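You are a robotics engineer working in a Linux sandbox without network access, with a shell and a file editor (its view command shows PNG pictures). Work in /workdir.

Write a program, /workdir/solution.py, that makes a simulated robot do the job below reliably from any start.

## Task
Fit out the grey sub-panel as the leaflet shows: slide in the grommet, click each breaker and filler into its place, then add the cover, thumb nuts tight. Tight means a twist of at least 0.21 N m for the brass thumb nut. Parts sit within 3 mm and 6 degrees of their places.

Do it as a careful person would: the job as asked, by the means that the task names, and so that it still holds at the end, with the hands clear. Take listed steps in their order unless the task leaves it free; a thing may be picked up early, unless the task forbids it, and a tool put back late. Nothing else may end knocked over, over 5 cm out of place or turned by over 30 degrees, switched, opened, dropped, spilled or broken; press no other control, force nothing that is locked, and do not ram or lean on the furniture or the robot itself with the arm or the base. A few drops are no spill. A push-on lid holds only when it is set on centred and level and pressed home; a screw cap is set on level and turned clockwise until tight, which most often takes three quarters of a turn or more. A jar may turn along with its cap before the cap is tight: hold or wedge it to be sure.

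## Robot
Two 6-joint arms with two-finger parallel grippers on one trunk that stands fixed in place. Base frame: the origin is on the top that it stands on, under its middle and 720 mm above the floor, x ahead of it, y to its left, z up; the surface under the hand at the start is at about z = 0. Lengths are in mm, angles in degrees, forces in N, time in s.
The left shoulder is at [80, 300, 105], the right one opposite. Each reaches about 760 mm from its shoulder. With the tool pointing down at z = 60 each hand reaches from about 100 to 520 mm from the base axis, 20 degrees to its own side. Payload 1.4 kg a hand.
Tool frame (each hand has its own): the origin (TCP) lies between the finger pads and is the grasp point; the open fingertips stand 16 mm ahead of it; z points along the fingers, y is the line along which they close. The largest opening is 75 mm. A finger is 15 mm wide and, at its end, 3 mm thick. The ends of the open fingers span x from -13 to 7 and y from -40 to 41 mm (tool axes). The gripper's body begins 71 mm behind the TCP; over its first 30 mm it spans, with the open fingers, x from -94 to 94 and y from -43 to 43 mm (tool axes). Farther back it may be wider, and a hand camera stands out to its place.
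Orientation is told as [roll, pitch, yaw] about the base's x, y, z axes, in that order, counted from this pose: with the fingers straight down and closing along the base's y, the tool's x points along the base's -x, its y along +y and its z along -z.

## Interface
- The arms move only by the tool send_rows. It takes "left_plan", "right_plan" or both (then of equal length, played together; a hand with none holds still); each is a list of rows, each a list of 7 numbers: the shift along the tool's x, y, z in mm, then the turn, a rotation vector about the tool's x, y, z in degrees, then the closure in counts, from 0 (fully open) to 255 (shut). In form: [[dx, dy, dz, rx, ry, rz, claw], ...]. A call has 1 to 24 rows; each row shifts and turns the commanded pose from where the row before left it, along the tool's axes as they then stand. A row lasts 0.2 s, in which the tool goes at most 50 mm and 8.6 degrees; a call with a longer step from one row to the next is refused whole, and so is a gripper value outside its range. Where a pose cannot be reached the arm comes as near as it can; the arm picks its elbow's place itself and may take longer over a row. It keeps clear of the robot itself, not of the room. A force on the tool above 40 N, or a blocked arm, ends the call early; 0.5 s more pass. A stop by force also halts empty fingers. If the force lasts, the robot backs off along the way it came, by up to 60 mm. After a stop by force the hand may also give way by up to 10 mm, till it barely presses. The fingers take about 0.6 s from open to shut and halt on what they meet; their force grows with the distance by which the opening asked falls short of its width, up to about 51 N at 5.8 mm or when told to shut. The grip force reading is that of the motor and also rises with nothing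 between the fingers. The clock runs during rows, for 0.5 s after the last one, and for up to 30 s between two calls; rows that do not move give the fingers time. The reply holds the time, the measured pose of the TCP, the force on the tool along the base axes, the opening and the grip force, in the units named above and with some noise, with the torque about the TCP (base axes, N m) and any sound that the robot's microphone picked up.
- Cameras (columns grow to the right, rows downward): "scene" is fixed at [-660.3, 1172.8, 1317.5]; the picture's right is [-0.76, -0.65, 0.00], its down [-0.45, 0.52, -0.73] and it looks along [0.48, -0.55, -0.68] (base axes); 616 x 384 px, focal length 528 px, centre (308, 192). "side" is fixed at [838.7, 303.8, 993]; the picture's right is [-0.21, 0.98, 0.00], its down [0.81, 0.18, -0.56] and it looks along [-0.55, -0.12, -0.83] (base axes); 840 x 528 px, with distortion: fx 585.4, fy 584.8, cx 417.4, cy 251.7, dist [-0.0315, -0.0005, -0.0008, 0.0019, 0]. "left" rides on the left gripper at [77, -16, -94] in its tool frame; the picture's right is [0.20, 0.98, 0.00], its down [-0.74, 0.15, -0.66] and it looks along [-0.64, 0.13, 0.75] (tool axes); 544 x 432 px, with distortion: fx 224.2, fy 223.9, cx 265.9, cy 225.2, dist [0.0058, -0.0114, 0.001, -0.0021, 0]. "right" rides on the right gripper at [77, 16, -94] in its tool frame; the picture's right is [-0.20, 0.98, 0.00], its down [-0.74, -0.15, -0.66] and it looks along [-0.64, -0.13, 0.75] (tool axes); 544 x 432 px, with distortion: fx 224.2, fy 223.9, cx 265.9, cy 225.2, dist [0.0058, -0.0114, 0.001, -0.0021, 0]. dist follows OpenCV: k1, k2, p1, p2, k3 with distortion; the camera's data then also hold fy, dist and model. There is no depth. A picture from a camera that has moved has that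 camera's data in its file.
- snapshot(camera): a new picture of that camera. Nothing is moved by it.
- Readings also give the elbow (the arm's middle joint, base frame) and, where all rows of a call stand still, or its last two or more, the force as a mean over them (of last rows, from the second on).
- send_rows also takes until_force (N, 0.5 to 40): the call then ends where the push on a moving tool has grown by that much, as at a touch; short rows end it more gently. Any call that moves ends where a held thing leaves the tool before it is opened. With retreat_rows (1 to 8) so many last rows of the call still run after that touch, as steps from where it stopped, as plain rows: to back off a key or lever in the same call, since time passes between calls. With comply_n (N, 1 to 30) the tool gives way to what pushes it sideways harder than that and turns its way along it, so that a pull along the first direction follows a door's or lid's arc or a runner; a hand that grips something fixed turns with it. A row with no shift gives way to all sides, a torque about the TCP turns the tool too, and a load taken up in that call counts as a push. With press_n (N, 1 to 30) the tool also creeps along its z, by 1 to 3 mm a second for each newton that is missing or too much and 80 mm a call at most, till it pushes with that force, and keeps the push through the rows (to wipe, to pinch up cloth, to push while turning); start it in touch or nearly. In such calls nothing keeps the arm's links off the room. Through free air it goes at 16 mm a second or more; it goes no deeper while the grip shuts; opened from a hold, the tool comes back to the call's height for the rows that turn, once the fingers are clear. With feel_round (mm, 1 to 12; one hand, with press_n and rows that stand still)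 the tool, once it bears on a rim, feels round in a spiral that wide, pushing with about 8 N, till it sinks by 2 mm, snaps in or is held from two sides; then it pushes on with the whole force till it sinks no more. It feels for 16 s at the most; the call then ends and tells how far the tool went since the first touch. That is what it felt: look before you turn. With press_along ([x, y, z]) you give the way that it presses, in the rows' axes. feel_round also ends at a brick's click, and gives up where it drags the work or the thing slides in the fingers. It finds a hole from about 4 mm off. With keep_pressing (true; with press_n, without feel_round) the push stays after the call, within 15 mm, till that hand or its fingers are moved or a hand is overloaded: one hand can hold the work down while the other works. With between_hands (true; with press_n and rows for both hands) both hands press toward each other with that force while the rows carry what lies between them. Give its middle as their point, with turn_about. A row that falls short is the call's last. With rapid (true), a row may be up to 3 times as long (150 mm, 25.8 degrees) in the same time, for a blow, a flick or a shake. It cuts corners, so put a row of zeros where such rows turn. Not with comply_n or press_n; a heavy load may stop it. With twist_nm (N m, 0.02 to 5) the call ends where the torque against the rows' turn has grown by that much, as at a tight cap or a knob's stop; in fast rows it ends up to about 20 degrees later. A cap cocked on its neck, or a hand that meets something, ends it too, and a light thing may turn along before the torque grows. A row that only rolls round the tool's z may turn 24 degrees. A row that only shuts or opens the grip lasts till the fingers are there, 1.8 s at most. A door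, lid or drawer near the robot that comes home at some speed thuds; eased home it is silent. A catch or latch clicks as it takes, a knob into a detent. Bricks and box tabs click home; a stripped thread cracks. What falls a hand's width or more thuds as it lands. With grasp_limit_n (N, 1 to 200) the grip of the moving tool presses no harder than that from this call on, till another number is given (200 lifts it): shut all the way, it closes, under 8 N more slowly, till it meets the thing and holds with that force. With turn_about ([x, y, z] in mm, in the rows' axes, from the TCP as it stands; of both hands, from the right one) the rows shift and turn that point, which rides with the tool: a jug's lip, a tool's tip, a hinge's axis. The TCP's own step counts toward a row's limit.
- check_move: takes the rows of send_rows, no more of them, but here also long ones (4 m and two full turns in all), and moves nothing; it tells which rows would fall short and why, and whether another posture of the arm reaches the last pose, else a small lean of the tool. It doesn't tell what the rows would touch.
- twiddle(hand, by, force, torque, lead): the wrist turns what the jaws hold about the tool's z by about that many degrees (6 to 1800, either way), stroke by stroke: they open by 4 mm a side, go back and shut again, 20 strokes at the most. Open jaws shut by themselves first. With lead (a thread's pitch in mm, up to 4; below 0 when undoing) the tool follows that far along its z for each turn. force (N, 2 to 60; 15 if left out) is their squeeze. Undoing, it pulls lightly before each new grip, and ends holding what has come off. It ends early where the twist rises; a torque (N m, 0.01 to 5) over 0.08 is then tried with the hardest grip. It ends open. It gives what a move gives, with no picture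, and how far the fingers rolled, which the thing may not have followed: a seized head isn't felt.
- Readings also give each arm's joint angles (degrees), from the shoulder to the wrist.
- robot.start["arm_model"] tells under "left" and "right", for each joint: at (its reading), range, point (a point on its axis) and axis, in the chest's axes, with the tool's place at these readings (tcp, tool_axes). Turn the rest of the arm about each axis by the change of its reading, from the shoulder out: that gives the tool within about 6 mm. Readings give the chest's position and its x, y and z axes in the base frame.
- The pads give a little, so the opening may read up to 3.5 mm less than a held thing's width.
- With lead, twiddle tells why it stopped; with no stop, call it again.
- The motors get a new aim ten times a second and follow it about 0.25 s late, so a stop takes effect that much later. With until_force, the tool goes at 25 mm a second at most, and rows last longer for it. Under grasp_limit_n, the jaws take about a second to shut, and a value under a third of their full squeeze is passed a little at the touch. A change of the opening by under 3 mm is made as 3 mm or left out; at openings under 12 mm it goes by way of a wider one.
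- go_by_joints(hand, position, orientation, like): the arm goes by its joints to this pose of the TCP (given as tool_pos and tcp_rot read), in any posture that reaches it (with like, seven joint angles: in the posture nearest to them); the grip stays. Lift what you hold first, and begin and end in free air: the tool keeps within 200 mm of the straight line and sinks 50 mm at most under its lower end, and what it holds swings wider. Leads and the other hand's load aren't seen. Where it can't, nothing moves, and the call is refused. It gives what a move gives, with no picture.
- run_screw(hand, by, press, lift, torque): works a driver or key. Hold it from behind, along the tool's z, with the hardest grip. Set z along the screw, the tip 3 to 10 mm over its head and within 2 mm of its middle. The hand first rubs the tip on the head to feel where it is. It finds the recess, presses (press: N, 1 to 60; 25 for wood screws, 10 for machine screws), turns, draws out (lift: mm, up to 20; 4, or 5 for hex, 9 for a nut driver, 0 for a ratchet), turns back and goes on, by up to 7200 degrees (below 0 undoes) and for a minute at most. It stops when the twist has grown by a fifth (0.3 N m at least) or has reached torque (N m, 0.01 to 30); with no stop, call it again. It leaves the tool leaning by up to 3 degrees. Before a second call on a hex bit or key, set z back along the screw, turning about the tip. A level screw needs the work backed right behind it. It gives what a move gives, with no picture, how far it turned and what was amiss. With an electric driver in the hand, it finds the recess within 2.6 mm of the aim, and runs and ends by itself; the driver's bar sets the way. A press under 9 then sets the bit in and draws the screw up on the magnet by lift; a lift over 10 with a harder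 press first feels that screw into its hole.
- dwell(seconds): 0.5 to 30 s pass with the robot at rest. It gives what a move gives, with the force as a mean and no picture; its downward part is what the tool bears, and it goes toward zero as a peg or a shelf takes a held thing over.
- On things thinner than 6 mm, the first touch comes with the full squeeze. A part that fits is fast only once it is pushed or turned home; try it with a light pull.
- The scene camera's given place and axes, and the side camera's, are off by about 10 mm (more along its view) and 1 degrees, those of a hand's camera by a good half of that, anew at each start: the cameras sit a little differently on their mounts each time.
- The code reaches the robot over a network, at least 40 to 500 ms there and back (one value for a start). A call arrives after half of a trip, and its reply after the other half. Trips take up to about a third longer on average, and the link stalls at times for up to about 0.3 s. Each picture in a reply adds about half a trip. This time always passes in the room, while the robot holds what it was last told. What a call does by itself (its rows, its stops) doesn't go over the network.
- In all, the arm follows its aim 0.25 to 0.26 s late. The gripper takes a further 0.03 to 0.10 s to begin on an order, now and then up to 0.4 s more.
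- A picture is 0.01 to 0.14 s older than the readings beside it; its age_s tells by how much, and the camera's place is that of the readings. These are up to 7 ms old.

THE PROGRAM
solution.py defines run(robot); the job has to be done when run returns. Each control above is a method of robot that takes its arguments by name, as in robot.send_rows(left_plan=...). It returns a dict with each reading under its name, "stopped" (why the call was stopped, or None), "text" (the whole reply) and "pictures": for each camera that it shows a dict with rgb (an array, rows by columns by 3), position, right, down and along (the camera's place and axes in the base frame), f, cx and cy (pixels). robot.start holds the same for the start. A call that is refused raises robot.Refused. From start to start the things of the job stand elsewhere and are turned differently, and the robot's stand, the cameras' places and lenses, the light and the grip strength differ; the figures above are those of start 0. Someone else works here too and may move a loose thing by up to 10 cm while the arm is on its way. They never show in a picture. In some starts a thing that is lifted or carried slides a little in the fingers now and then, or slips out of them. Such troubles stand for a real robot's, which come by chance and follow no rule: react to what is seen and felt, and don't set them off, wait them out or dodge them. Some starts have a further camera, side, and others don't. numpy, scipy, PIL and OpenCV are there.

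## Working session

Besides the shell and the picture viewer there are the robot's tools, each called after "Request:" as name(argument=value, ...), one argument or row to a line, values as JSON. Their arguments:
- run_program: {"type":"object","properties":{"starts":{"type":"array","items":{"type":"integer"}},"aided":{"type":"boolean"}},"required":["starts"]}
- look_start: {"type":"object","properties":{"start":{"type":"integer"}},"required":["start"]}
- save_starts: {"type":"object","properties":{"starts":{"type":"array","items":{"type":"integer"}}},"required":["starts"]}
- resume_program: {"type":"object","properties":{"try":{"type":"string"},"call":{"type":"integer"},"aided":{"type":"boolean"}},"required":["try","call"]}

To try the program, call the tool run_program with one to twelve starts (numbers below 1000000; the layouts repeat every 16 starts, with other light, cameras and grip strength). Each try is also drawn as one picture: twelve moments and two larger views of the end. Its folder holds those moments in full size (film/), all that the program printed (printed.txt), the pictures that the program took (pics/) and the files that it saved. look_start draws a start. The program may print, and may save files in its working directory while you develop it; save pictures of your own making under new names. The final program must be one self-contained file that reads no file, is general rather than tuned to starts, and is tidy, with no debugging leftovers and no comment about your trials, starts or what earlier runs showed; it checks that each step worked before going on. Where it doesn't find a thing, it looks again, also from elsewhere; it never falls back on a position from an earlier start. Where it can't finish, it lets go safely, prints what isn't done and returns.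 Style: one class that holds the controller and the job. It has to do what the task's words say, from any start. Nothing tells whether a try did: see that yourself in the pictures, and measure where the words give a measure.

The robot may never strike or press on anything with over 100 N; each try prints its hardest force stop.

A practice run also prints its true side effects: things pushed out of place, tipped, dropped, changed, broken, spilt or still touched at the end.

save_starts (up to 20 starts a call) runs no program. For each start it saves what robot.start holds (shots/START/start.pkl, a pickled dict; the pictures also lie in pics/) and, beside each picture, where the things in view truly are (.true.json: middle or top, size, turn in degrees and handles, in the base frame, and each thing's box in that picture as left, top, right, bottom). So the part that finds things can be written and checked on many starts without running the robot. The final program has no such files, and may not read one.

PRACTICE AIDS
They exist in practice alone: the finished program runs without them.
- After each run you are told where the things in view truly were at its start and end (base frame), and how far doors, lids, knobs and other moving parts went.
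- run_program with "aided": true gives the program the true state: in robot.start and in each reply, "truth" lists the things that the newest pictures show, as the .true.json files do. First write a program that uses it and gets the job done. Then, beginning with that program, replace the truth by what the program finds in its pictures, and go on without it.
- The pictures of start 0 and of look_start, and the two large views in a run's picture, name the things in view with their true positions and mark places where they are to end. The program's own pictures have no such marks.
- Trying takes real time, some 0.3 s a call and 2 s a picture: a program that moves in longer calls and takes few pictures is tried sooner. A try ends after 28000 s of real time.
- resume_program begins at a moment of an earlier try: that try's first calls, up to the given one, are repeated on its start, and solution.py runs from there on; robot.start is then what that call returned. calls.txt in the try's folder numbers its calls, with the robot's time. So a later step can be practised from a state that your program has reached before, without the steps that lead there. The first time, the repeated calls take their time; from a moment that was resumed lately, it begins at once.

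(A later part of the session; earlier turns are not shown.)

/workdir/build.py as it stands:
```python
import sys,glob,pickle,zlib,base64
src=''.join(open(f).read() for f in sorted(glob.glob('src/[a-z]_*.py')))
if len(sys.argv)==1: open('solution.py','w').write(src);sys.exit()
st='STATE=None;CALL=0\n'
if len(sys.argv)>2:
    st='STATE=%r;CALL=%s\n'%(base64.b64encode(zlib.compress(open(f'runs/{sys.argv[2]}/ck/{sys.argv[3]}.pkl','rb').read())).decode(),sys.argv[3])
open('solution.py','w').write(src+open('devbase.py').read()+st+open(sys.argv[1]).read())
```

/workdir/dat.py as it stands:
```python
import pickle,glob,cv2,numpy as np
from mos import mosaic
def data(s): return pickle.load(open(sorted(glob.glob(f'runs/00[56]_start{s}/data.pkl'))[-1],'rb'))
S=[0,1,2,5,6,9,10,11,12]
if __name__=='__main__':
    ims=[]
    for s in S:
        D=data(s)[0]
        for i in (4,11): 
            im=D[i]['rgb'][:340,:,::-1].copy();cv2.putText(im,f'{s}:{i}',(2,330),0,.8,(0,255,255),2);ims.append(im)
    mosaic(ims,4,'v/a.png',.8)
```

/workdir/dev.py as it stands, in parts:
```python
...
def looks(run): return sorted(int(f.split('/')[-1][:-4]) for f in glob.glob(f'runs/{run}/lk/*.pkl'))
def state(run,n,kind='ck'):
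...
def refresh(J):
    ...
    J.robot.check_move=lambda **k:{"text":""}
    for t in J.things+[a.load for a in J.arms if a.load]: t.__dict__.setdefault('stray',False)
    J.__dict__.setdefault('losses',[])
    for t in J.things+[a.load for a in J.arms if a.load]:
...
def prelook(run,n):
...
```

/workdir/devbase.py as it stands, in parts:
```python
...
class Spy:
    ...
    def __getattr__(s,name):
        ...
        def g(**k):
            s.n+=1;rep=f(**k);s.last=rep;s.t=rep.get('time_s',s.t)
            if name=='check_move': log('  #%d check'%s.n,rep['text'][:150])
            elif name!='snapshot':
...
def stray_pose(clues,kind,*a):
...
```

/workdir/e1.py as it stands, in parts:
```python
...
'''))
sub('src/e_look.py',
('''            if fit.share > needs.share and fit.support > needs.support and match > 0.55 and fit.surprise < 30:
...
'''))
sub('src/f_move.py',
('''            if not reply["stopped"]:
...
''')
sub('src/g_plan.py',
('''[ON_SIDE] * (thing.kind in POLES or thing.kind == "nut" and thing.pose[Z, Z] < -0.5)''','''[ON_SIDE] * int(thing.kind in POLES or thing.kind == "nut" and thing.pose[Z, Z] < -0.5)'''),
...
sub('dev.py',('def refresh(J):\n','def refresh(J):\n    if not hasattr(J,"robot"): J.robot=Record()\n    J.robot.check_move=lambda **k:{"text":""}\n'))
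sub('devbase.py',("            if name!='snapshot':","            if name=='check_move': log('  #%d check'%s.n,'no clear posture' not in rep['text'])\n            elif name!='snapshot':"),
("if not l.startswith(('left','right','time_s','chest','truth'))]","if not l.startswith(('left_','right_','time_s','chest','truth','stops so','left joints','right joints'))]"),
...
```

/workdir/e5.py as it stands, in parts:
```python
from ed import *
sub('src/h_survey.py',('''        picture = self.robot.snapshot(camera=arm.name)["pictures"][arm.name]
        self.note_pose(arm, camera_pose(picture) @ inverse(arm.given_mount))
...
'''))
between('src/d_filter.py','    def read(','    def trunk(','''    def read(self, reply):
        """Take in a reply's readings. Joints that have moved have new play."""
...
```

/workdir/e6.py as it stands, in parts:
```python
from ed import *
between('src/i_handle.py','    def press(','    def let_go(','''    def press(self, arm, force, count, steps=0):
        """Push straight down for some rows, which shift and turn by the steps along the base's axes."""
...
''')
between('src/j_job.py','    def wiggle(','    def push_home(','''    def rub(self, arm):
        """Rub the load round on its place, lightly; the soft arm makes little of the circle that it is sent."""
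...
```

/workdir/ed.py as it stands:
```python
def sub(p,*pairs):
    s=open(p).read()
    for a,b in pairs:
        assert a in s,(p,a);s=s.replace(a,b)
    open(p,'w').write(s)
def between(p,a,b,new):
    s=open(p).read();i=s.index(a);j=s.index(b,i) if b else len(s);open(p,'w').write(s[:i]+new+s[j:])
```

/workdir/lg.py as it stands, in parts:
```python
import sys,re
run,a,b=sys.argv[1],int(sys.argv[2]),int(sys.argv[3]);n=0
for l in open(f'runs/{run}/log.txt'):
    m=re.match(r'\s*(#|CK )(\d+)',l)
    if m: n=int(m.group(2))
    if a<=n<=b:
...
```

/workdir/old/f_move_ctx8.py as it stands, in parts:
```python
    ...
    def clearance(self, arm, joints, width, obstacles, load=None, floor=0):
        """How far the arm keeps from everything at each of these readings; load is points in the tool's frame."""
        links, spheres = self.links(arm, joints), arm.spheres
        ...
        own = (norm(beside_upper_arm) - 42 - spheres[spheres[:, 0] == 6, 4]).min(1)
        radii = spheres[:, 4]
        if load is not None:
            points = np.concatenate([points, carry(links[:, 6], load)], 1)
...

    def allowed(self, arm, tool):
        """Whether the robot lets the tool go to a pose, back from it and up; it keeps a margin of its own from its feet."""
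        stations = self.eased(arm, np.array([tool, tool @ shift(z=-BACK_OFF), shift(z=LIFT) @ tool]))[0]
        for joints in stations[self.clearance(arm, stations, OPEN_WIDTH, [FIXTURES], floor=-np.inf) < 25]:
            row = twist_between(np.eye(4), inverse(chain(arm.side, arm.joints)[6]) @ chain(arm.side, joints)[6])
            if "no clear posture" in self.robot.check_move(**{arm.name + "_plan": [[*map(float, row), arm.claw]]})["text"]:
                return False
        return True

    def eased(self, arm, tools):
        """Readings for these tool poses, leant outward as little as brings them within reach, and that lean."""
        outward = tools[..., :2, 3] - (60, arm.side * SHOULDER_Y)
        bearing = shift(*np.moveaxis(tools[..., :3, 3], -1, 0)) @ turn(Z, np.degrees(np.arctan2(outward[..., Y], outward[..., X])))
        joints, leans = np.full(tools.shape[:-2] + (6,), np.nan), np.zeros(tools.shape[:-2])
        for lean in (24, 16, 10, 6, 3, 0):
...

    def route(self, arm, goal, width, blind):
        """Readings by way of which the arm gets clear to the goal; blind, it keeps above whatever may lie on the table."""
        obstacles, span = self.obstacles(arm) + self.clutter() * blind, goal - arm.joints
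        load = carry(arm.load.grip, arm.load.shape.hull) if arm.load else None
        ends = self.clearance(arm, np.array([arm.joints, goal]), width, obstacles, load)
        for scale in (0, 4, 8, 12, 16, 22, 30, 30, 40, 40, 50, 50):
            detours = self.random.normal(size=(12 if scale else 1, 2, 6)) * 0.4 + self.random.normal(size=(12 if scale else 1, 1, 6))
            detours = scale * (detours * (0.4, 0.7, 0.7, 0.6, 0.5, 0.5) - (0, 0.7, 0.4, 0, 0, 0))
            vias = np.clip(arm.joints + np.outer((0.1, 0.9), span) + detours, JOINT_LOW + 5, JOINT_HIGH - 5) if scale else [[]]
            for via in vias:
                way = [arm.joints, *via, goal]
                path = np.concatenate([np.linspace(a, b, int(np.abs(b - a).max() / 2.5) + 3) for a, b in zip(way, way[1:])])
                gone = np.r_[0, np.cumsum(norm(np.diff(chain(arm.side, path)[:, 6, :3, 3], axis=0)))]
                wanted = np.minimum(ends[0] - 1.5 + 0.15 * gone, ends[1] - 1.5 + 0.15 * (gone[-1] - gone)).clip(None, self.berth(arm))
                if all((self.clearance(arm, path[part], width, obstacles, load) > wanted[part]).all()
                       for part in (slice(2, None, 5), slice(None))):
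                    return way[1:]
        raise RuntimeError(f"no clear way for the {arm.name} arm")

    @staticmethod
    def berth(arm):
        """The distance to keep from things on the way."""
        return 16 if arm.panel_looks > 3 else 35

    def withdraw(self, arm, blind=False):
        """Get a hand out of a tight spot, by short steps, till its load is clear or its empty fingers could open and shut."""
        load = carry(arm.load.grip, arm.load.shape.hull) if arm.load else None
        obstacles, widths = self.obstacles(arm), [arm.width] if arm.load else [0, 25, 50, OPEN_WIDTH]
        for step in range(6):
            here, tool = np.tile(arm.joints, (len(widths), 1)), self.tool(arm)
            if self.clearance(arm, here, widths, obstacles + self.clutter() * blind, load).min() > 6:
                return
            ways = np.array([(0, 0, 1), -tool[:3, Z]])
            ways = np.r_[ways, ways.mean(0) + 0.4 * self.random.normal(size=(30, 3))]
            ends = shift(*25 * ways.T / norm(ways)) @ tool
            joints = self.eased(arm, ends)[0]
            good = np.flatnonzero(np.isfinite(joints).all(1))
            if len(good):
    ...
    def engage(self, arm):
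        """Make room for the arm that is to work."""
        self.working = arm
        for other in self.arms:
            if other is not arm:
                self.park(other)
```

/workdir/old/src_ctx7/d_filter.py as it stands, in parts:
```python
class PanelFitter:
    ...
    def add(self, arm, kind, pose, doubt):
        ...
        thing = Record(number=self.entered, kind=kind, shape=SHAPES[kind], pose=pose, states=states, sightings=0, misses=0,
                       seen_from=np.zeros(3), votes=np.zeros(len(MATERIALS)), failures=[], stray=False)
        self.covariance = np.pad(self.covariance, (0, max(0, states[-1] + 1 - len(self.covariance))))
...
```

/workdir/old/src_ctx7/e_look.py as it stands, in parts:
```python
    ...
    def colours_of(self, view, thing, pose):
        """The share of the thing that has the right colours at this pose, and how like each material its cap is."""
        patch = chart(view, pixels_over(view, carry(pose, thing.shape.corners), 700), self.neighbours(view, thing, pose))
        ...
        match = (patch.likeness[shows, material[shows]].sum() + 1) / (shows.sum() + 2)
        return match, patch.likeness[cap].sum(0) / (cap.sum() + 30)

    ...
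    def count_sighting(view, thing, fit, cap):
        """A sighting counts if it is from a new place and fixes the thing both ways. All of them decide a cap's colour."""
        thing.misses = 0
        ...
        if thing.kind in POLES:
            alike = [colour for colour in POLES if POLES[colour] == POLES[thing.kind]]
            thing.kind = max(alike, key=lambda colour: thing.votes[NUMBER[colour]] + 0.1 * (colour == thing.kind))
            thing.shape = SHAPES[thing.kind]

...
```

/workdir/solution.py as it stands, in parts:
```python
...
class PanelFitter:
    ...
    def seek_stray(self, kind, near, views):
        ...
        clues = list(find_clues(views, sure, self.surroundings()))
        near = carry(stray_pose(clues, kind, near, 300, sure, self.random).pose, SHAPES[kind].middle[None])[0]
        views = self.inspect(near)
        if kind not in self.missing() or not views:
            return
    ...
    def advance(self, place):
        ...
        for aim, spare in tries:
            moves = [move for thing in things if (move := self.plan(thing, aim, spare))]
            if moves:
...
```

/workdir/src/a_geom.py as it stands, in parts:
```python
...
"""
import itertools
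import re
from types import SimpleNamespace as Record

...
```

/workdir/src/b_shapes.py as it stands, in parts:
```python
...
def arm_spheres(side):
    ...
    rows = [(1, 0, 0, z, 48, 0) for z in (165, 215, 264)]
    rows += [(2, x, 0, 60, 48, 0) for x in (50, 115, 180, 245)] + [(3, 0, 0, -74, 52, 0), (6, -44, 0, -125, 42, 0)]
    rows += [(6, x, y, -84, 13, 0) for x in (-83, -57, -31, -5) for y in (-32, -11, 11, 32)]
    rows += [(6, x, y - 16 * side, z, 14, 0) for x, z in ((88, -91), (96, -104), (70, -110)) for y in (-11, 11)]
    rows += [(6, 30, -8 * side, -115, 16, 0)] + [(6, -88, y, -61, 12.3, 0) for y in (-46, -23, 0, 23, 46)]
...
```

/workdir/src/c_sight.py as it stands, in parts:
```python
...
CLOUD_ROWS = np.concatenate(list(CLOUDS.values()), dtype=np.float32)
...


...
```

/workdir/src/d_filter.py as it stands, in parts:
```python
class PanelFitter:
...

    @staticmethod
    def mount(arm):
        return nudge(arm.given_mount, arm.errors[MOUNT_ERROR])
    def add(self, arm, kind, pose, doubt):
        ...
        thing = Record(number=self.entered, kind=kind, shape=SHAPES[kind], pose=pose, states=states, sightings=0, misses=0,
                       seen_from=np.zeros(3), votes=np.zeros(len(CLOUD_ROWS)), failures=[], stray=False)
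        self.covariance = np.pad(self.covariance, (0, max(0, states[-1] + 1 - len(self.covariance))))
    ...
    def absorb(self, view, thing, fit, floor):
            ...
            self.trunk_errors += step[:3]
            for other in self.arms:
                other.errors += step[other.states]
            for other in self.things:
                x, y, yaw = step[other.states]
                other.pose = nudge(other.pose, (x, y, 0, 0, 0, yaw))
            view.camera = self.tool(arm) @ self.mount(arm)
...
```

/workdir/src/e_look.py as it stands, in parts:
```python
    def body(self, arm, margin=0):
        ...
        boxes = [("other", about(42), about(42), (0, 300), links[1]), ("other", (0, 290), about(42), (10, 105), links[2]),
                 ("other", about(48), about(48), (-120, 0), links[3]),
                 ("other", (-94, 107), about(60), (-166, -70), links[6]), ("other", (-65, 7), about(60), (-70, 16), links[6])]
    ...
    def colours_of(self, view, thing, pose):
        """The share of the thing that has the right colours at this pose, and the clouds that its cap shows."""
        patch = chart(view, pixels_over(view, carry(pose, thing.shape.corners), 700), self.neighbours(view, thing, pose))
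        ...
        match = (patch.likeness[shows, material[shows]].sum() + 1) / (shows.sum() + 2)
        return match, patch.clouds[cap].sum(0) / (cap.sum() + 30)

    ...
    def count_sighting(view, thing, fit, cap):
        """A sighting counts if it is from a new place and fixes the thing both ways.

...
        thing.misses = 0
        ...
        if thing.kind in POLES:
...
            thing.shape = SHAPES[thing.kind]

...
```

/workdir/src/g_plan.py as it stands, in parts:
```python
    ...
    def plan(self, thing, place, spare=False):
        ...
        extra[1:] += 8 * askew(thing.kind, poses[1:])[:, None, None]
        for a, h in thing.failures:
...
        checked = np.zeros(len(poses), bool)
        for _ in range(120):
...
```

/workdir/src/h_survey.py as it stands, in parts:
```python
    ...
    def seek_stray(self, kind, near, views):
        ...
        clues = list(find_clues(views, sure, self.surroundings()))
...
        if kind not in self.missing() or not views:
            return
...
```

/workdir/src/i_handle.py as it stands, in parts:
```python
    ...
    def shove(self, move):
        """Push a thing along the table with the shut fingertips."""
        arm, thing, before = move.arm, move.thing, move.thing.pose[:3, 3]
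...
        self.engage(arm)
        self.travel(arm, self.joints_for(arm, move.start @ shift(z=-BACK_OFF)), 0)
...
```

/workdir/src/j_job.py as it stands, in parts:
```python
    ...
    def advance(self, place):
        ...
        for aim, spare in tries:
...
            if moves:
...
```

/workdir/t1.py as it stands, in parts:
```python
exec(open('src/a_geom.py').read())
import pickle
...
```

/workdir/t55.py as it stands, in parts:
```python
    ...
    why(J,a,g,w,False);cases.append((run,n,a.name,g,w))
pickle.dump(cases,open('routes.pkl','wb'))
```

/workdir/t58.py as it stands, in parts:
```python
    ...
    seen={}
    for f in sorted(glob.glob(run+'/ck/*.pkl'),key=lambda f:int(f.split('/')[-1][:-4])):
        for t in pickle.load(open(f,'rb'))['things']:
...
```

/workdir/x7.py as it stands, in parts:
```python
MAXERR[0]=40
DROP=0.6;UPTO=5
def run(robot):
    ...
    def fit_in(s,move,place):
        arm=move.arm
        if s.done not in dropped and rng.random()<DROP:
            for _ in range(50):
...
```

```bash
cd /workdir && export OMP_NUM_THREADS=1 OPENBLAS_NUM_THREADS=1 && cp src/f_move.py old/f_move_ctx8.py && python3 - <<'EOF'
from ed import *
sub('src/c_sight.py',('''CLOUD_MATERIALS = np.array([[name in material[0].split() for material in MATERIALS.values()]
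                            for name, rows in CLOUDS.items() for _ in rows], np.float32)''',
'''CLOUD_NAMES = np.array([name for name, rows in CLOUDS.items() for _ in rows])
CLOUD_MATERIALS = np.array([[name in material[0].split() for material in MATERIALS.values()] for name in CLOUD_NAMES], np.float32)'''))
sub('src/d_filter.py',('votes=np.zeros(len(MATERIALS))','votes=np.zeros(len(CLOUD_ROWS))'))
sub('src/e_look.py',('and how like each material its cap is.','and the clouds that its cap shows.'),('patch.likeness[cap].sum(0) / (cap.sum() + 30)','patch.clouds[cap].sum(0) / (cap.sum() + 30)'),
('''        """A sighting counts if it is from a new place and fixes the thing both ways. All of them decide a cap's colour."""''',
'''        """A sighting counts if it is from a new place and fixes the thing both ways.

        All of them decide a cap's colour. Glare whitens any cap, so a little colour is enough."""'''),
('''            alike = [colour for colour in POLES if POLES[colour] == POLES[thing.kind]]
            thing.kind = max(alike, key=lambda colour: thing.votes[NUMBER[colour]] + 0.1 * (colour == thing.kind))
''','''            votes = {colour: thing.votes @ (CLOUD_NAMES == colour) for colour in POLES} | {"white": 0.05 * thing.votes.sum()}
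            votes[thing.kind] += 0.02
            thing.kind = max((colour for colour in POLES if POLES[colour] == POLES[thing.kind]), key=votes.get)
'''))
between('src/f_move.py','    def route(self','    @staticmethod\n    def berth','''    def route(self, arm, goal, width, blind):
        """Readings by way of which the arm gets clear to the goal; blind, it keeps above whatever may lie about.

        Random moves, mostly upward, branch out from both ends till two of them can be joined."""
        obstacles, ends = self.obstacles(arm) + self.clutter() * blind, np.array([arm.joints, goal])
        load = carry(arm.load.grip, arm.load.shape.hull) if arm.load else None
        rooms, tools = self.clearance(arm, ends, width, obstacles, load), chain(arm.side, ends)[:, 6]

        def clear(start, end):
            path = np.linspace(start, end, int(np.abs(end - start).max() / 2.5) + 3)
            away = chain(arm.side, path)[:, 6, None] - tools
            away = norm(away[..., :3, 3]) + 30 * norm(away[..., :3, X])
            wanted = (rooms - 1.5 + 0.15 * away).min(1).clip(None, self.berth(arm))
            return all((self.clearance(arm, path[part], width, obstacles, load) > wanted[part]).all()
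                       for part in (slice(2, None, 5), slice(None)))

        if clear(*ends):
            return [goal]
        trees = [[[end]] for end in ends]
        for trial in range(500):
            grown, other = trees[trial % 2], trees[1 - trial % 2]
            branch = grown[self.random.integers(len(grown))]
            detour = self.random.normal(size=6) * (0.4, 0.7, 0.7, 0.6, 0.5, 0.5) - (0, 0.7, 0.4, 0, 0, 0)
            via = branch[-1] + self.random.uniform(0, 0.15) * (other[0][0] - branch[-1])
            via = (via + self.random.uniform(3, min(6 + trial / 2, 35)) * detour).clip(JOINT_LOW + 5, JOINT_HIGH - 5)
            if clear(branch[-1], via):
                grown.append(branch + [via])
                for rest in (other[0], other[-1])[:len(other)]:
                    if clear(via, rest[-1]):
                        way = (grown[-1] + rest[::-1])[::1 - trial % 2 * 2]
                        for i in range(len(way) - 2, 0, -1):
                            if clear(way[i - 1], way[i + 1]):
                                del way[i]
                        return way[1:]
        raise RuntimeError(f"no clear way for the {arm.name} arm")

''')
sub('src/f_move.py',('''        radii = spheres[:, 4]
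''','''        own = np.minimum(own, (inverse(links[:, 0]) @ links[:, 4])[:, X, 3] - 30)
        radii = spheres[:, 4]
'''),('''        """How far the arm keeps from everything at each of these readings; load is points in the tool's frame."""''',
'''        """How far the arm keeps from everything, itself and its own axis too, at each of these readings.

        The load is points in the tool's frame."""'''),
('''        self.working = arm
        for other in self.arms:
            if other is not arm:
                self.park(other)
''','''        for other in self.arms:
            if other is not arm and self.working is not arm:
                self.park(other)
        self.working = arm
'''))
between('src/f_move.py','    def allowed(self','    def eased','''    def allowed(self, arm, tool):
        """Whether the robot lets the tool go to a pose, back from it and up; it keeps a margin of its own from its body."""
        stations = self.eased(arm, np.array([tool @ shift(z=-BACK_OFF), tool, shift(z=LIFT) @ tool]))[0]
        if self.clearance(arm, stations, OPEN_WIDTH, [FIXTURES], floor=-np.inf).min() > 38:
            return True
        above = self.eased(arm, shift(50, 0, 80) @ tool @ shift(z=-BACK_OFF))[0]
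        above = np.where(np.isnan(above), stations[0], above)
        tools = chain(arm.side, np.r_[np.linspace(arm.joints, above, 14), stations])[:, 6]
        rows = twist_between(np.eye(4), inverse(tools[:-1]) @ tools[1:])
        text = self.robot.check_move(**{arm.name + "_plan": [[*map(float, row), 0] for row in rows]})["text"]
        short = max(map(int, re.findall(r"\\d+", text.split("(")[0])), default=0)
        return "no clear posture" not in text and (short <= len(rows) - len(stations) or "robot's body" not in text)

''')
sub('src/a_geom.py',('import itertools\n','import itertools\nimport re\n'))
sub('src/g_plan.py',('''        for a, h in thing.failures:
            extra[0, a, h:h + 1] += 4
''','''        for a, h in thing.failures:
            extra[0, a, h:h + 1] += 4 if thing.failures.count((a, h)) < 2 else np.inf
'''))
sub('src/j_job.py',('moves = [move for thing in things if (move := self.plan(thing, aim, spare))]','moves = [move for thing in things if len(thing.failures) < 4 and (move := self.plan(thing, aim, spare))]'))
sub('src/i_handle.py',('''        arm, thing, before = move.arm, move.thing, move.thing.pose[:3, 3]
''','''        arm, thing, before = move.arm, move.thing, move.thing.pose[:3, 3]
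        thing.failures = []
'''))
sub('src/h_survey.py',('''        near = carry(stray_pose(clues, kind, near, 300, sure, self.random).pose, SHAPES[kind].middle[None])[0]
        views = self.inspect(near)
''','''        found = stray_pose(clues, kind, near, 300, sure, self.random)
        near = carry(found.pose, SHAPES[kind].middle[None])[0]
        views = self.inspect(near) if found.showing > 1 else []
'''))
conv="    for t in J.things+[a.load for a in J.arms if a.load]:\n        if len(t.votes)!=len(CLOUD_ROWS): t.votes=1.*(CLOUD_NAMES==t.kind)+(t.kind=='white')*(CLOUD_NAMES=='light')\n"
sub('dev.py',("    J.__dict__.setdefault('losses',[])\n","    J.__dict__.setdefault('losses',[])\n"+conv))
sub('devbase.py',("t.__dict__.setdefault('stray',False)\n","t.__dict__.setdefault('stray',False)\n"+conv),
("'no clear posture' not in rep['text'])","rep['text'][:150])"))
EOF
cat > t59.py <<'EOF'
from dev import *
ns=dict(globals());s=open('old/f_move_ctx8.py').read();exec('class Old(PanelFitter):\n'+s[s.index('    def route('):s.index('    @staticmethod\n    def berth')],ns);old=ns['Old'].route
def test(J,a,g,w,f):
    t=time.time()
    try: way=np.array([a.joints]+f(J,a,g,w,False));L=np.abs(np.diff(way,axis=0)).max(1).sum()/np.abs(g-a.joints).max();top=chain(a.side,way)[:,6,2,3].max()
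    except RuntimeError: L=top=np.nan;way=[]
    return time.time()-t,L,len(way),top
for run,n,name,g,w in pickle.load(open('routes.pkl','rb')):
    J=state(run,n);a=J.arms[name=='left'];print(run,n,np.array([test(J,a,g,w,PanelFitter.route) for _ in range(3)]).round(1).tolist())
R=[];rng=np.random.default_rng(0)
for run in sorted(glob.glob('runs/027_*')):
    f=sorted(int(f.split('/')[-1][:-4]) for f in glob.glob(run+'/ck/*.pkl'));J=state(run,f[0])
    for a in J.arms:
        keep=a.joints;o=J.arms[a.side==-1];ko=o.joints;o.joints=np.array((o.side*75,-20,18,-12,0,0.));S=[]
        for t in J.things:
            if t.kind in GRASPS:
                H=[h for h in GRASPS[t.kind] if (t.pose@h.tool)[Z,Z]<-.65];c=J.station_costs(a,t,t.pose,H,LIFT,0)
                S+=[J.eased(a,t.pose@h.tool@shift(z=-BACK_OFF))[0] for h,x in zip(H,c) if np.isfinite(x)]
        for _ in range(8 if len(S)>1 else 0):
            i,j=rng.choice(len(S),2,replace=False);a.joints=S[i];R.append([test(J,a,S[j],75,f) for f in(old,PanelFitter.route)])
        a.joints=keep;o.joints=ko
R=np.array(R);print(len(R),'fail',np.isnan(R[:,:,1]).sum(0));print(np.nanpercentile(R,[50,90,100],axis=0).transpose(1,2,0))
EOF
python3 t59.py
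```

```text
027_start6 946 [[0.2, 1.0, 3.0, 254.5], [0.1, 1.0, 3.0, 169.6], [0.1, 1.0, 4.0, 169.6]]
027_start8 488 [[0.1, 1.1, 3.0, 177.0], [0.2, 1.1, 3.0, 277.0], [0.2, 1.2, 3.0, 384.3]]
027_start8 491 [[0.2, 1.1, 3.0, 252.1], [0.1, 1.1, 4.0, 266.1], [0.1, 1.0, 3.0, 177.0]]
027_start14 641 [[0.7, 1.2, 4.0, 369.9], [0.2, 1.3, 5.0, 385.6], [0.1, 1.0, 5.0, 205.6]]Traceback (most recent call last):
  File "/workdir/t59.py", line 12, in <module>
    f=sorted(int(f.split('/')[-1][:-4]) for f in glob.glob(run+'/ck/*.pkl'));J=state(run,f[0])
                                                                               ~~~~~^^^^^^^^^^
  File "/workdir/dev.py", line 43, in state
    J=PanelFitter.__new__(PanelFitter);J.__dict__.update(pickle.load(open(f'runs/{run}/ck/{n}.pkl','rb')));return refresh(J)
                                                                     ~~~~^^^^^^^^^^^^^^^^^^^^^^^^^^^^^^^
FileNotFoundError: [Errno 2] No such file or directory: 'runs/runs/027_start1/ck/61.pkl'
```

```bash
cd /workdir && export OMP_NUM_THREADS=1 OPENBLAS_NUM_THREADS=1 && sed -i 's/J=state(run,f\[0\])/J=state(run[5:],f[0])/' t59.py && python3 t59.py | tail -11; python3 lg.py 027_start14 126 140 | cut -c1-200 | grep -v "look"; grep -n "lea[0-9]*:" runs/027_start14/log.txt | sed 's/.*#\([0-9]*\) .*\(lea[0-9]*:[^ ]*\).*/\1 \2/' | awk -F/ '$2+0>4 || /!/' | head -8 | tr '\n' ' '
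```

```text
027_start14 641 [[0.7, 1.2, 4.0, 369.9], [0.2, 1.3, 5.0, 385.6], [0.1, 1.0, 5.0, 205.6]]
192 fail [0 0]
[[[  0.01   0.03   0.15]
  [  1.     1.11   1.36]
  [  4.     4.     4.  ]
  [ 87.48 158.59 410.56]]

 [[  0.01   0.05   0.28]
  [  1.     1.08   1.59]
  [  3.     4.     5.  ]
  [ 80.78 159.73 434.07]]]

 #126 l 2 t290 F[0.1, 0.2, 0.4] w74.8  miss [ 0.3 -1.4 2. -0.6 -0.3 -0. ]
 #127 l 2 t291 F[1.1, -0.7, 0.7] w74.8  miss [-0.2 -0.3 -1.4 0.5 -0. 0.4]
 #128 l 2 t292 F[0.3, -0.4, 0.3] w74.8  miss [-0.7 -0.2 -0.8 0.1 0.3 -0.1]
 #129 l 3 t294 F[0.6, -0.3, 0.4] w57.6
 #130 l 5 t295 F[1.1, -0.2, -3.4] w57.6  miss [ -3. 6.8 -11.7 2. 1.1 0. ]
 #131 l 23 t301 F[-2.7, 0.2, 0.0] w57.6 the left forearm leant on something, up to 10 N
 #133 l 5 {uf: 15} t303 F[-0.3, 0.4, -1.4] w57.6 the left forearm leant on something, up to 14 N stopped in row 3 (left hand): the arm was blocked  miss [ 5.6 -5.4 9.9 -2.9 -3.2 0.6]
ERR the green has met something on its way down
CK 134 tidy t303 cpu 35
 #136 l 3 t307 F[0.0, -0.8, -2.4] w57.6
 #138 l 3 {uf: 15} t310 F[-4.0, -0.6, -2.1] w57.6  miss [-1. 1.6 1.2 0.1 0. -0.1]
 #139 l 2 t311 F[-0.3, -0.4, -1.4] w57.6  miss [ 0.2 0.5 2.4 0.1 -0.2 -0.2]
 #140 l 2 t312 F[-0.6, 0.5, -2.1] w57.6  miss [-0.3 0.4 -0.4 0. 0.1 0.3]
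14 lea26:0.99/6.2 19 lea32:0.97/9.8 30 lea32:1.00/4.9 35 lea32:1.00/4.5 147 lea32:0.87/4.8 163 lea32:0.97/7.9 202 lea32:0.78/7.1 230 lea32:1.00/7.8 
```

```bash
cd /workdir && export OMP_NUM_THREADS=1 OPENBLAS_NUM_THREADS=1 && grep -c "leant on" runs/02[5-7]*/log.txt | grep -v ":0"; grep -h "leant on" runs/02[5-7]*/log.txt | cut -c1-150 | head; grep TAKE runs/027_start14/log.txt | sed -n 2,4p | cut -c1-140; cat > t60.py <<'EOF'
from dev import *
for n in(132,134,135):
    try: J,a,pic=prelook('027_start14',n)
    except Exception: continue
    L=[t for t in J.things if t.kind=='leaflet'][0];print(n,a.joints.round(),J.tool(a)[:3,3].round(),'leaflet',L.pose[:3,3].round(),np.degrees(np.arctan2(L.pose[1,0],L.pose[0,0])).round(1),L.sightings)
    links=J.links(a);S=a.spheres
    for k in(1,2,3,6):
        s=S[S[:,0]==k];p=carry(links[k],s[:,1:4]);r=np.array([gaps(p,L.pose@L.shape.frames,L.shape.half)-s[:,4]])[0];print('  link',k,r.min().round(),s[r.argmin()],p[r.argmin()].round())
    print([ (t['centre'],t['size'],t['yaw']) for t in J.truth or [] if 'leaf' in t['name']])
EOF
python3 t60.py
```

```text
runs/027_start13/log.txt:3
runs/027_start14/log.txt:2
  #257 r 4 {'press_n': 3} t417 F[-1.0, -0.8, 1.5] M[-0.02, 0.07, 0.03] w57.3 the right forearm leant on something, up to 7 N
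  #258 r 3  t418 F[0.3, 0.3, 0.7] M[-0.03, 0.03, 0.03] w75.0 the right forearm leant on something, up to 7 N
  #259 r 7  t420 F[0.5, 0.7, -1.3] M[-0.04, -0.02, -0.02] w75.0 the right forearm leant on something, up to 11 N
  #131 l 23  t301 F[-2.7, 0.2, 0.0] M[0.0, -0.06, 0.01] w57.6 the left forearm leant on something, up to 10 N
  #133 l 5 {'until_force': 15} t303 F[-0.3, 0.4, -1.4] M[0.04, 0.0, -0.04] w57.6 the left forearm leant on something, up to 14 N stopped in row 3 (lef
TAKE green40 right tilt 105 w 58 at [432. -49.  25.  90.   0.  80.] -> [ 225. -123.   25.   90.   -0.  168.] last False cost 31
TAKE green72 left tilt 45 w 58 at [ 225. -123.   25.   90.    0.  168.] -> [ 449.  500.    0.    0.    0. -158.] last False cost 23
TAKE green74 left tilt 0 w 58 at [ 437.  533.    0.    0.    0. -167.] -> [332. 188.  14.   0.   0.  -0.] last True cost 8
132 [  6.  50. -28. -11.  42. -70.] [460. 485.  74.] leaflet [516. 138.  -2.] -0.6 8
  link 1 299.0 [  1.   0.   0. 264.  48.   0.] [275. 326. 275.]
  link 2 68.0 [  2. 245.   0.  60.  48.   0.] [523. 355. 243.]
  link 3 40.0 [  3.   0.   0. -74.  52.   0.] [510. 354. 170.]
  link 6 36.0 [  6. -83.  32. -84.  13.   0.] [534. 388.  85.]
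[([625.0, 143.0, 133.0], [420.0, 193.0, 265.0], -91.0)]
134 [  7.  51. -26. -13.  42. -69.] [457. 487.  57.] leaflet [516. 138.  -2.] -0.6 8
  link 1 294.0 [  1.   0.   0. 264.  48.   0.] [278. 328. 271.]
  link 2 60.0 [  2. 245.   0.  60.  48.   0.] [524. 359. 227.]
  link 3 32.0 [  3.   0.   0. -74.  52.   0.] [510. 357. 154.]
  link 6 35.0 [  6. -83.  32. -84.  13.   0.] [532. 391.  69.]
[([630.0, 142.0, 133.0], [420.0, 193.0, 265.0], -92.0)]
135 [  7.  51. -26. -13.  42. -69.] [457. 487.  57.] leaflet [516. 138.  -2.] -0.6 8
  link 1 294.0 [  1.   0.   0. 264.  48.   0.] [278. 328. 271.]
  link 2 60.0 [  2. 245.   0.  60.  48.   0.] [525. 359. 226.]
  link 3 32.0 [  3.   0.   0. -74.  52.   0.] [510. 357. 154.]
  link 6 35.0 [  6. -83.  32. -84.  13.   0.] [532. 392.  68.]
[([630.0, 142.0, 133.0], [420.0, 193.0, 265.0], -92.0)]
```

View /workdir/start0/pics/000_scene.png

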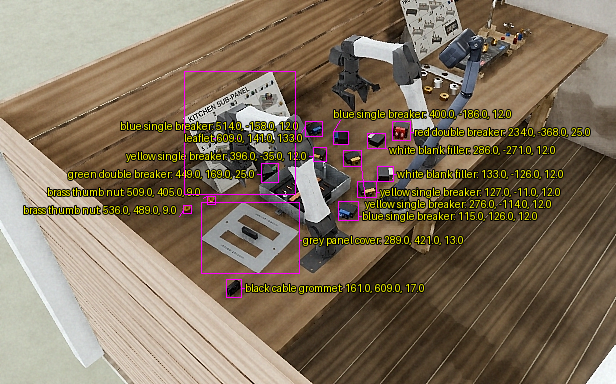

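```bash
cd /workdir && export OMP_NUM_THREADS=1 OPENBLAS_NUM_THREADS=1 && cat > t60.py <<'EOF'
from dev import *
from mos import mosaic
for n in [n for n in looks('027_start13') if 250<n<262]:
    J,a,pic=prelook('027_start13',n);print(n,a.joints.round(),J.tool(a)[:3,3].round());links=J.links(a);S=a.spheres
    for o in J.obstacles(a):
        for k in(1,2,3):
            s=S[S[:,0]==k];p=carry(links[k],s[:,1:4]);r=gaps(p,o.pose@o.shape.frames,o.shape.half)-s[:,4]
            if r.min()<60: print('  ',getattr(o,'kind','?'),'link',k,r.min().round(),s[r.argmin()],p[r.argmin()].round())
ims=[]
for s in (0,):
    st=pickle.load(open(f'shots/{s}/start.pkl','rb'));J=PanelFitter(Record(start=st,Refused=KeyError))
    for cam,z in(('side',2),('scene',4)):
        P=st['pictures'][cam];P=dict(P);P.setdefault('dist',[0]*5);P.setdefault('fy',P['f']);v=Record(lens=P,camera=camera_pose(P))
        for a in J.arms:
            im=cv2.resize(P['rgb'][:,:,::-1],None,fx=z,fy=z,interpolation=cv2.INTER_CUBIC);links=J.links(a)
            for r in a.spheres:
                if r[4]>30:
                    p=carry(links[int(r[0])],r[None,1:4]);u=pixels_of(v,p)[0]*z;d=carry(inverse(v.camera),p)[0,2];cv2.circle(im,tuple(u.astype(int).tolist()),int(r[4]*P['f']*z/d),(0,255,0),1)
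            c=(pixels_of(v,links[3,None,:3,3])[0]*z).astype(int)+200;im=cv2.copyMakeBorder(im,200,200,200,200,0);ims.append(im[c[1]-170:c[1]+200,c[0]-190:c[0]+190])
mosaic(ims,4,'v/a.png',1)
EOF
python3 t60.py
```

```text
254 [ 12.  27.  14. -10.  31. -39.] [ 257. -146.   72.]
260 [  8.  32.  10.  -8.  30. -35.] [ 276. -164.   61.]
```

View /workdir/v/a.png

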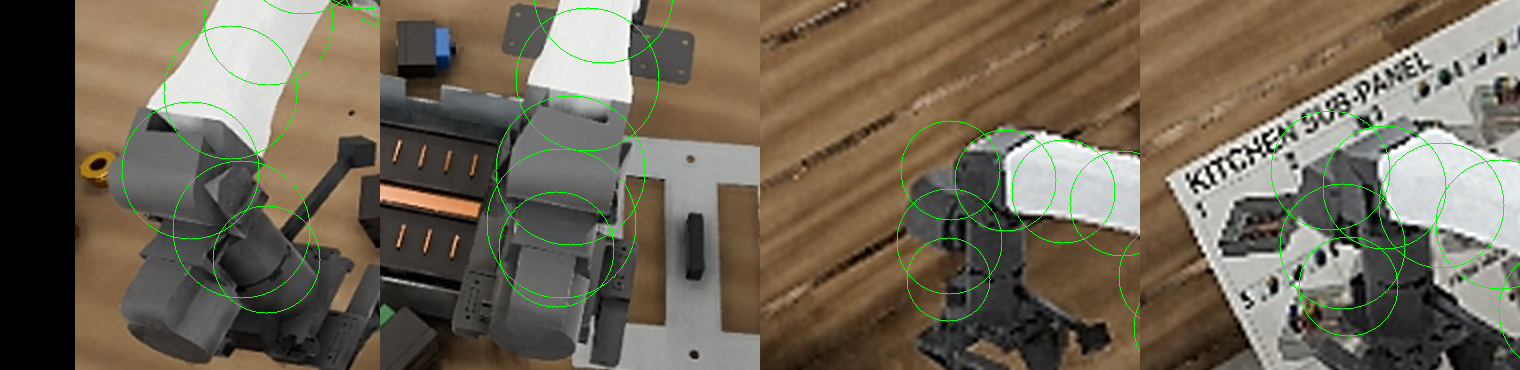

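```bash
cd /workdir && export OMP_NUM_THREADS=1 OPENBLAS_NUM_THREADS=1 && cat > t60.py <<'EOF'
from dev import *
J,a,pic=prelook('027_start13',260);print([b.joints.round() for b in J.arms],a.errors[:6],J.links(a)[:,:3,3].round())
# statistics: roll/pitch at all looks vs. the message
EOF
python3 t60.py; python3 lg.py 027_start13 252 262 m | cut -c1-190; python3 ovs.py 027_start13 2 0.6 254 260
```

```text
[array([  8.,  32.,  10.,  -8.,  30., -35.]), array([ 95., -20.,  18., -12.,  -0.,  -0.])] [-0.09  0.35  0.65  0.53  1.14  1.4 ] [[  58. -300.  104.]
 [  78. -297.  105.]
 [ 215. -278.  329.]
 [ 434. -250.  207.]
 [ 392. -256.  146.]
 [ 392. -256.  146.]
 [ 276. -164.   61.]]

 #252 r 5 t408 F[0.6, 0.3, -1.3] M[-0.01, 0.01, -0.03] w57.3  miss [-2.8 -1.5 -4.5 -0.5 0.9 0.1]
 #253 r 20 t413 F[0.0, -0.3, -0.6] M[0.0, -0.02, 0.0] w57.3
 #254 look r yel31:0.83/2.4 whi6:0.79/0.6 yel5:0.83/1.0 LOAD True 0.28>0.75 [-0.2 -0.2 0. ]
 #255 r 5 {uf: 15} t415 F[-0.5, 0.2, -0.3] M[-0.01, -0.01, 0.01] w57.3  miss [-1.6 -0.4 1.2 -0.1 0.1 -0.1]
 #256 r 2 t416 F[-1.2, -0.7, -0.4] M[0.0, -0.01, 0.07] w57.3  miss [-0.2 0. -0.4 -0.1 0.3 -0.1]
 #257 r 4 {pn: 3} t417 F[-1.0, -0.8, 1.5] M[-0.02, 0.07, 0.03] w57.3 the right forearm leant on something, up to 7 N
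 #258 r 3 t418 F[0.3, 0.3, 0.7] M[-0.03, 0.03, 0.03] w75.0 the right forearm leant on something, up to 7 N
 #259 r 7 t420 F[0.5, 0.7, -1.3] M[-0.04, -0.02, -0.02] w75.0 the right forearm leant on something, up to 11 N  miss [-1.8 1.4 -7.4 1.6 -1. -0.4]
 #260 look r yel59:0.74/0.8 whi6:0.80/0.9 yel31:0.90/0.9 yel5:0.85/0.6
CK 260 advance 2 yellow missing [] t420 cpu 36
 #261 check False
 #262 check True
```

View /workdir/v/a.png

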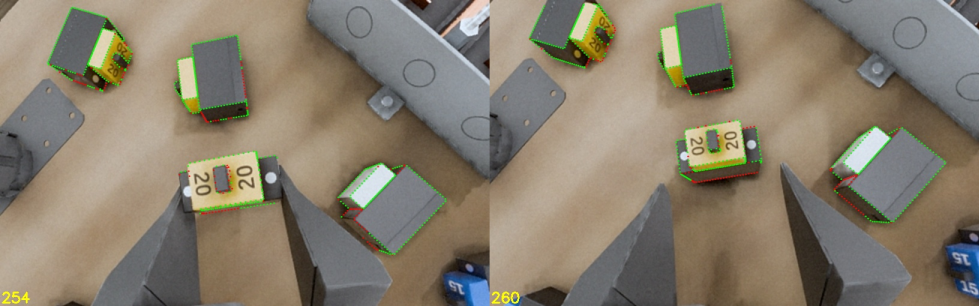

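```bash
cd /workdir && export OMP_NUM_THREADS=1 OPENBLAS_NUM_THREADS=1 && cat > t60.py <<'EOF'
from dev import *
for run,n,dz in(('027_start13',254,-33),('027_start13',260,0),('027_start14',132,0),('027_start14',134,0)):
    J,a,pic=prelook(run,n);q=J.joints_for(a,shift(z=dz)@J.tool(a));L=J.links(a,q)
    for t in J.things:
        p=carry(inverse(L[3])@t.pose,np.r_[t.shape.edges[:,:3],t.shape.corners]);d=norm(p-(62,0,-74))
        if d.min()<110: print(run,n,t.kind,t.pose[:3,3].round(),'nearest',p[d.argmin()].round(),d.min().round())
EOF
python3 t60.py; grep -o "#[0-9]* look.*red52:[^ ]*" runs/027_start13/log.txt | sed 's/ look.*red52//' | tr '\n' ' ' | cut -c1-400
```

```text
027_start13 254 white [ 378. -325.   12.] nearest [  61.  -44. -158.] 95.0
027_start13 254 red [ 433. -174.   25.] nearest [  95.    7. -107.] 48.0
027_start13 260 white [ 378. -325.   12.] nearest [  65.  -20. -177.] 105.0
027_start13 260 red [ 434. -175.   25.] nearest [  99.   26. -122.] 66.0
027_start14 132 leaflet [516. 138.  -2.] nearest [ 90. -16. -89.] 36.0
027_start14 134 leaflet [516. 138.  -2.] nearest [ 84. -20. -80.] 30.0
#53:0.93/2.1 #55:0.85/0.7 #245:0.53/0.8 #288:0.96/0.4 #313:0.89/0.5 #405:0.97/0.7 #478:0.95/0.7 #487:0.99/1.1 #494:0.80/0.7 #499:0.97/1.0 #535:0.96/0.6 #610:0.76/0.3 #685:0.82/0.4 #713:0.76/1.4 #769:0.94/2.5 #772:0.79/1.3 
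```

```bash
cd /workdir && export OMP_NUM_THREADS=1 OPENBLAS_NUM_THREADS=1 && python3 - <<'EOF'
from ed import *
sub('src/a_geom.py',('''    rows += [(2, x, 0, 60, 48, 0) for x in (50, 115, 180, 245)] + [(3, 0, 0, -74, 52, 0), (6, -44, 0, -125, 42, 0)]
''','''    rows += [(2, x, 0, 60, 48, 0) for x in (50, 115, 180, 245)]
    rows += [(3, x, 0, -74, 51, 0) for x in (0, 64)] + [(6, -44, 0, -125, 42, 0)]
'''))
sub('src/e_look.py',('("other", about(48), about(48), (-120, 0), links[3])','("other", (-48, 96), about(48), (-120, 0), links[3])'))
sub('x7.py',('DROP=0.6;UPTO=5','DROP=0.35;UPTO=14'),("if s.done not in dropped and rng.random()<DROP:","if s.done not in dropped and rng.random()<DROP*(1 if place.kind in POLES else 1.5)*(s.done>0):"))
EOF
python3 build.py x7.py && python3 -c "import solution"
```

```text
Traceback (most recent call last):
  File "<stdin>", line 2, in <module>
  File "/workdir/ed.py", line 4, in sub
    assert a in s,(p,a);s=s.replace(a,b)
           ^^^^^^
AssertionError: ('src/a_geom.py', '    rows += [(2, x, 0, 60, 48, 0) for x in (50, 115, 180, 245)] + [(3, 0, 0, -74, 52, 0), (6, -44, 0, -125, 42, 0)]\n')
```

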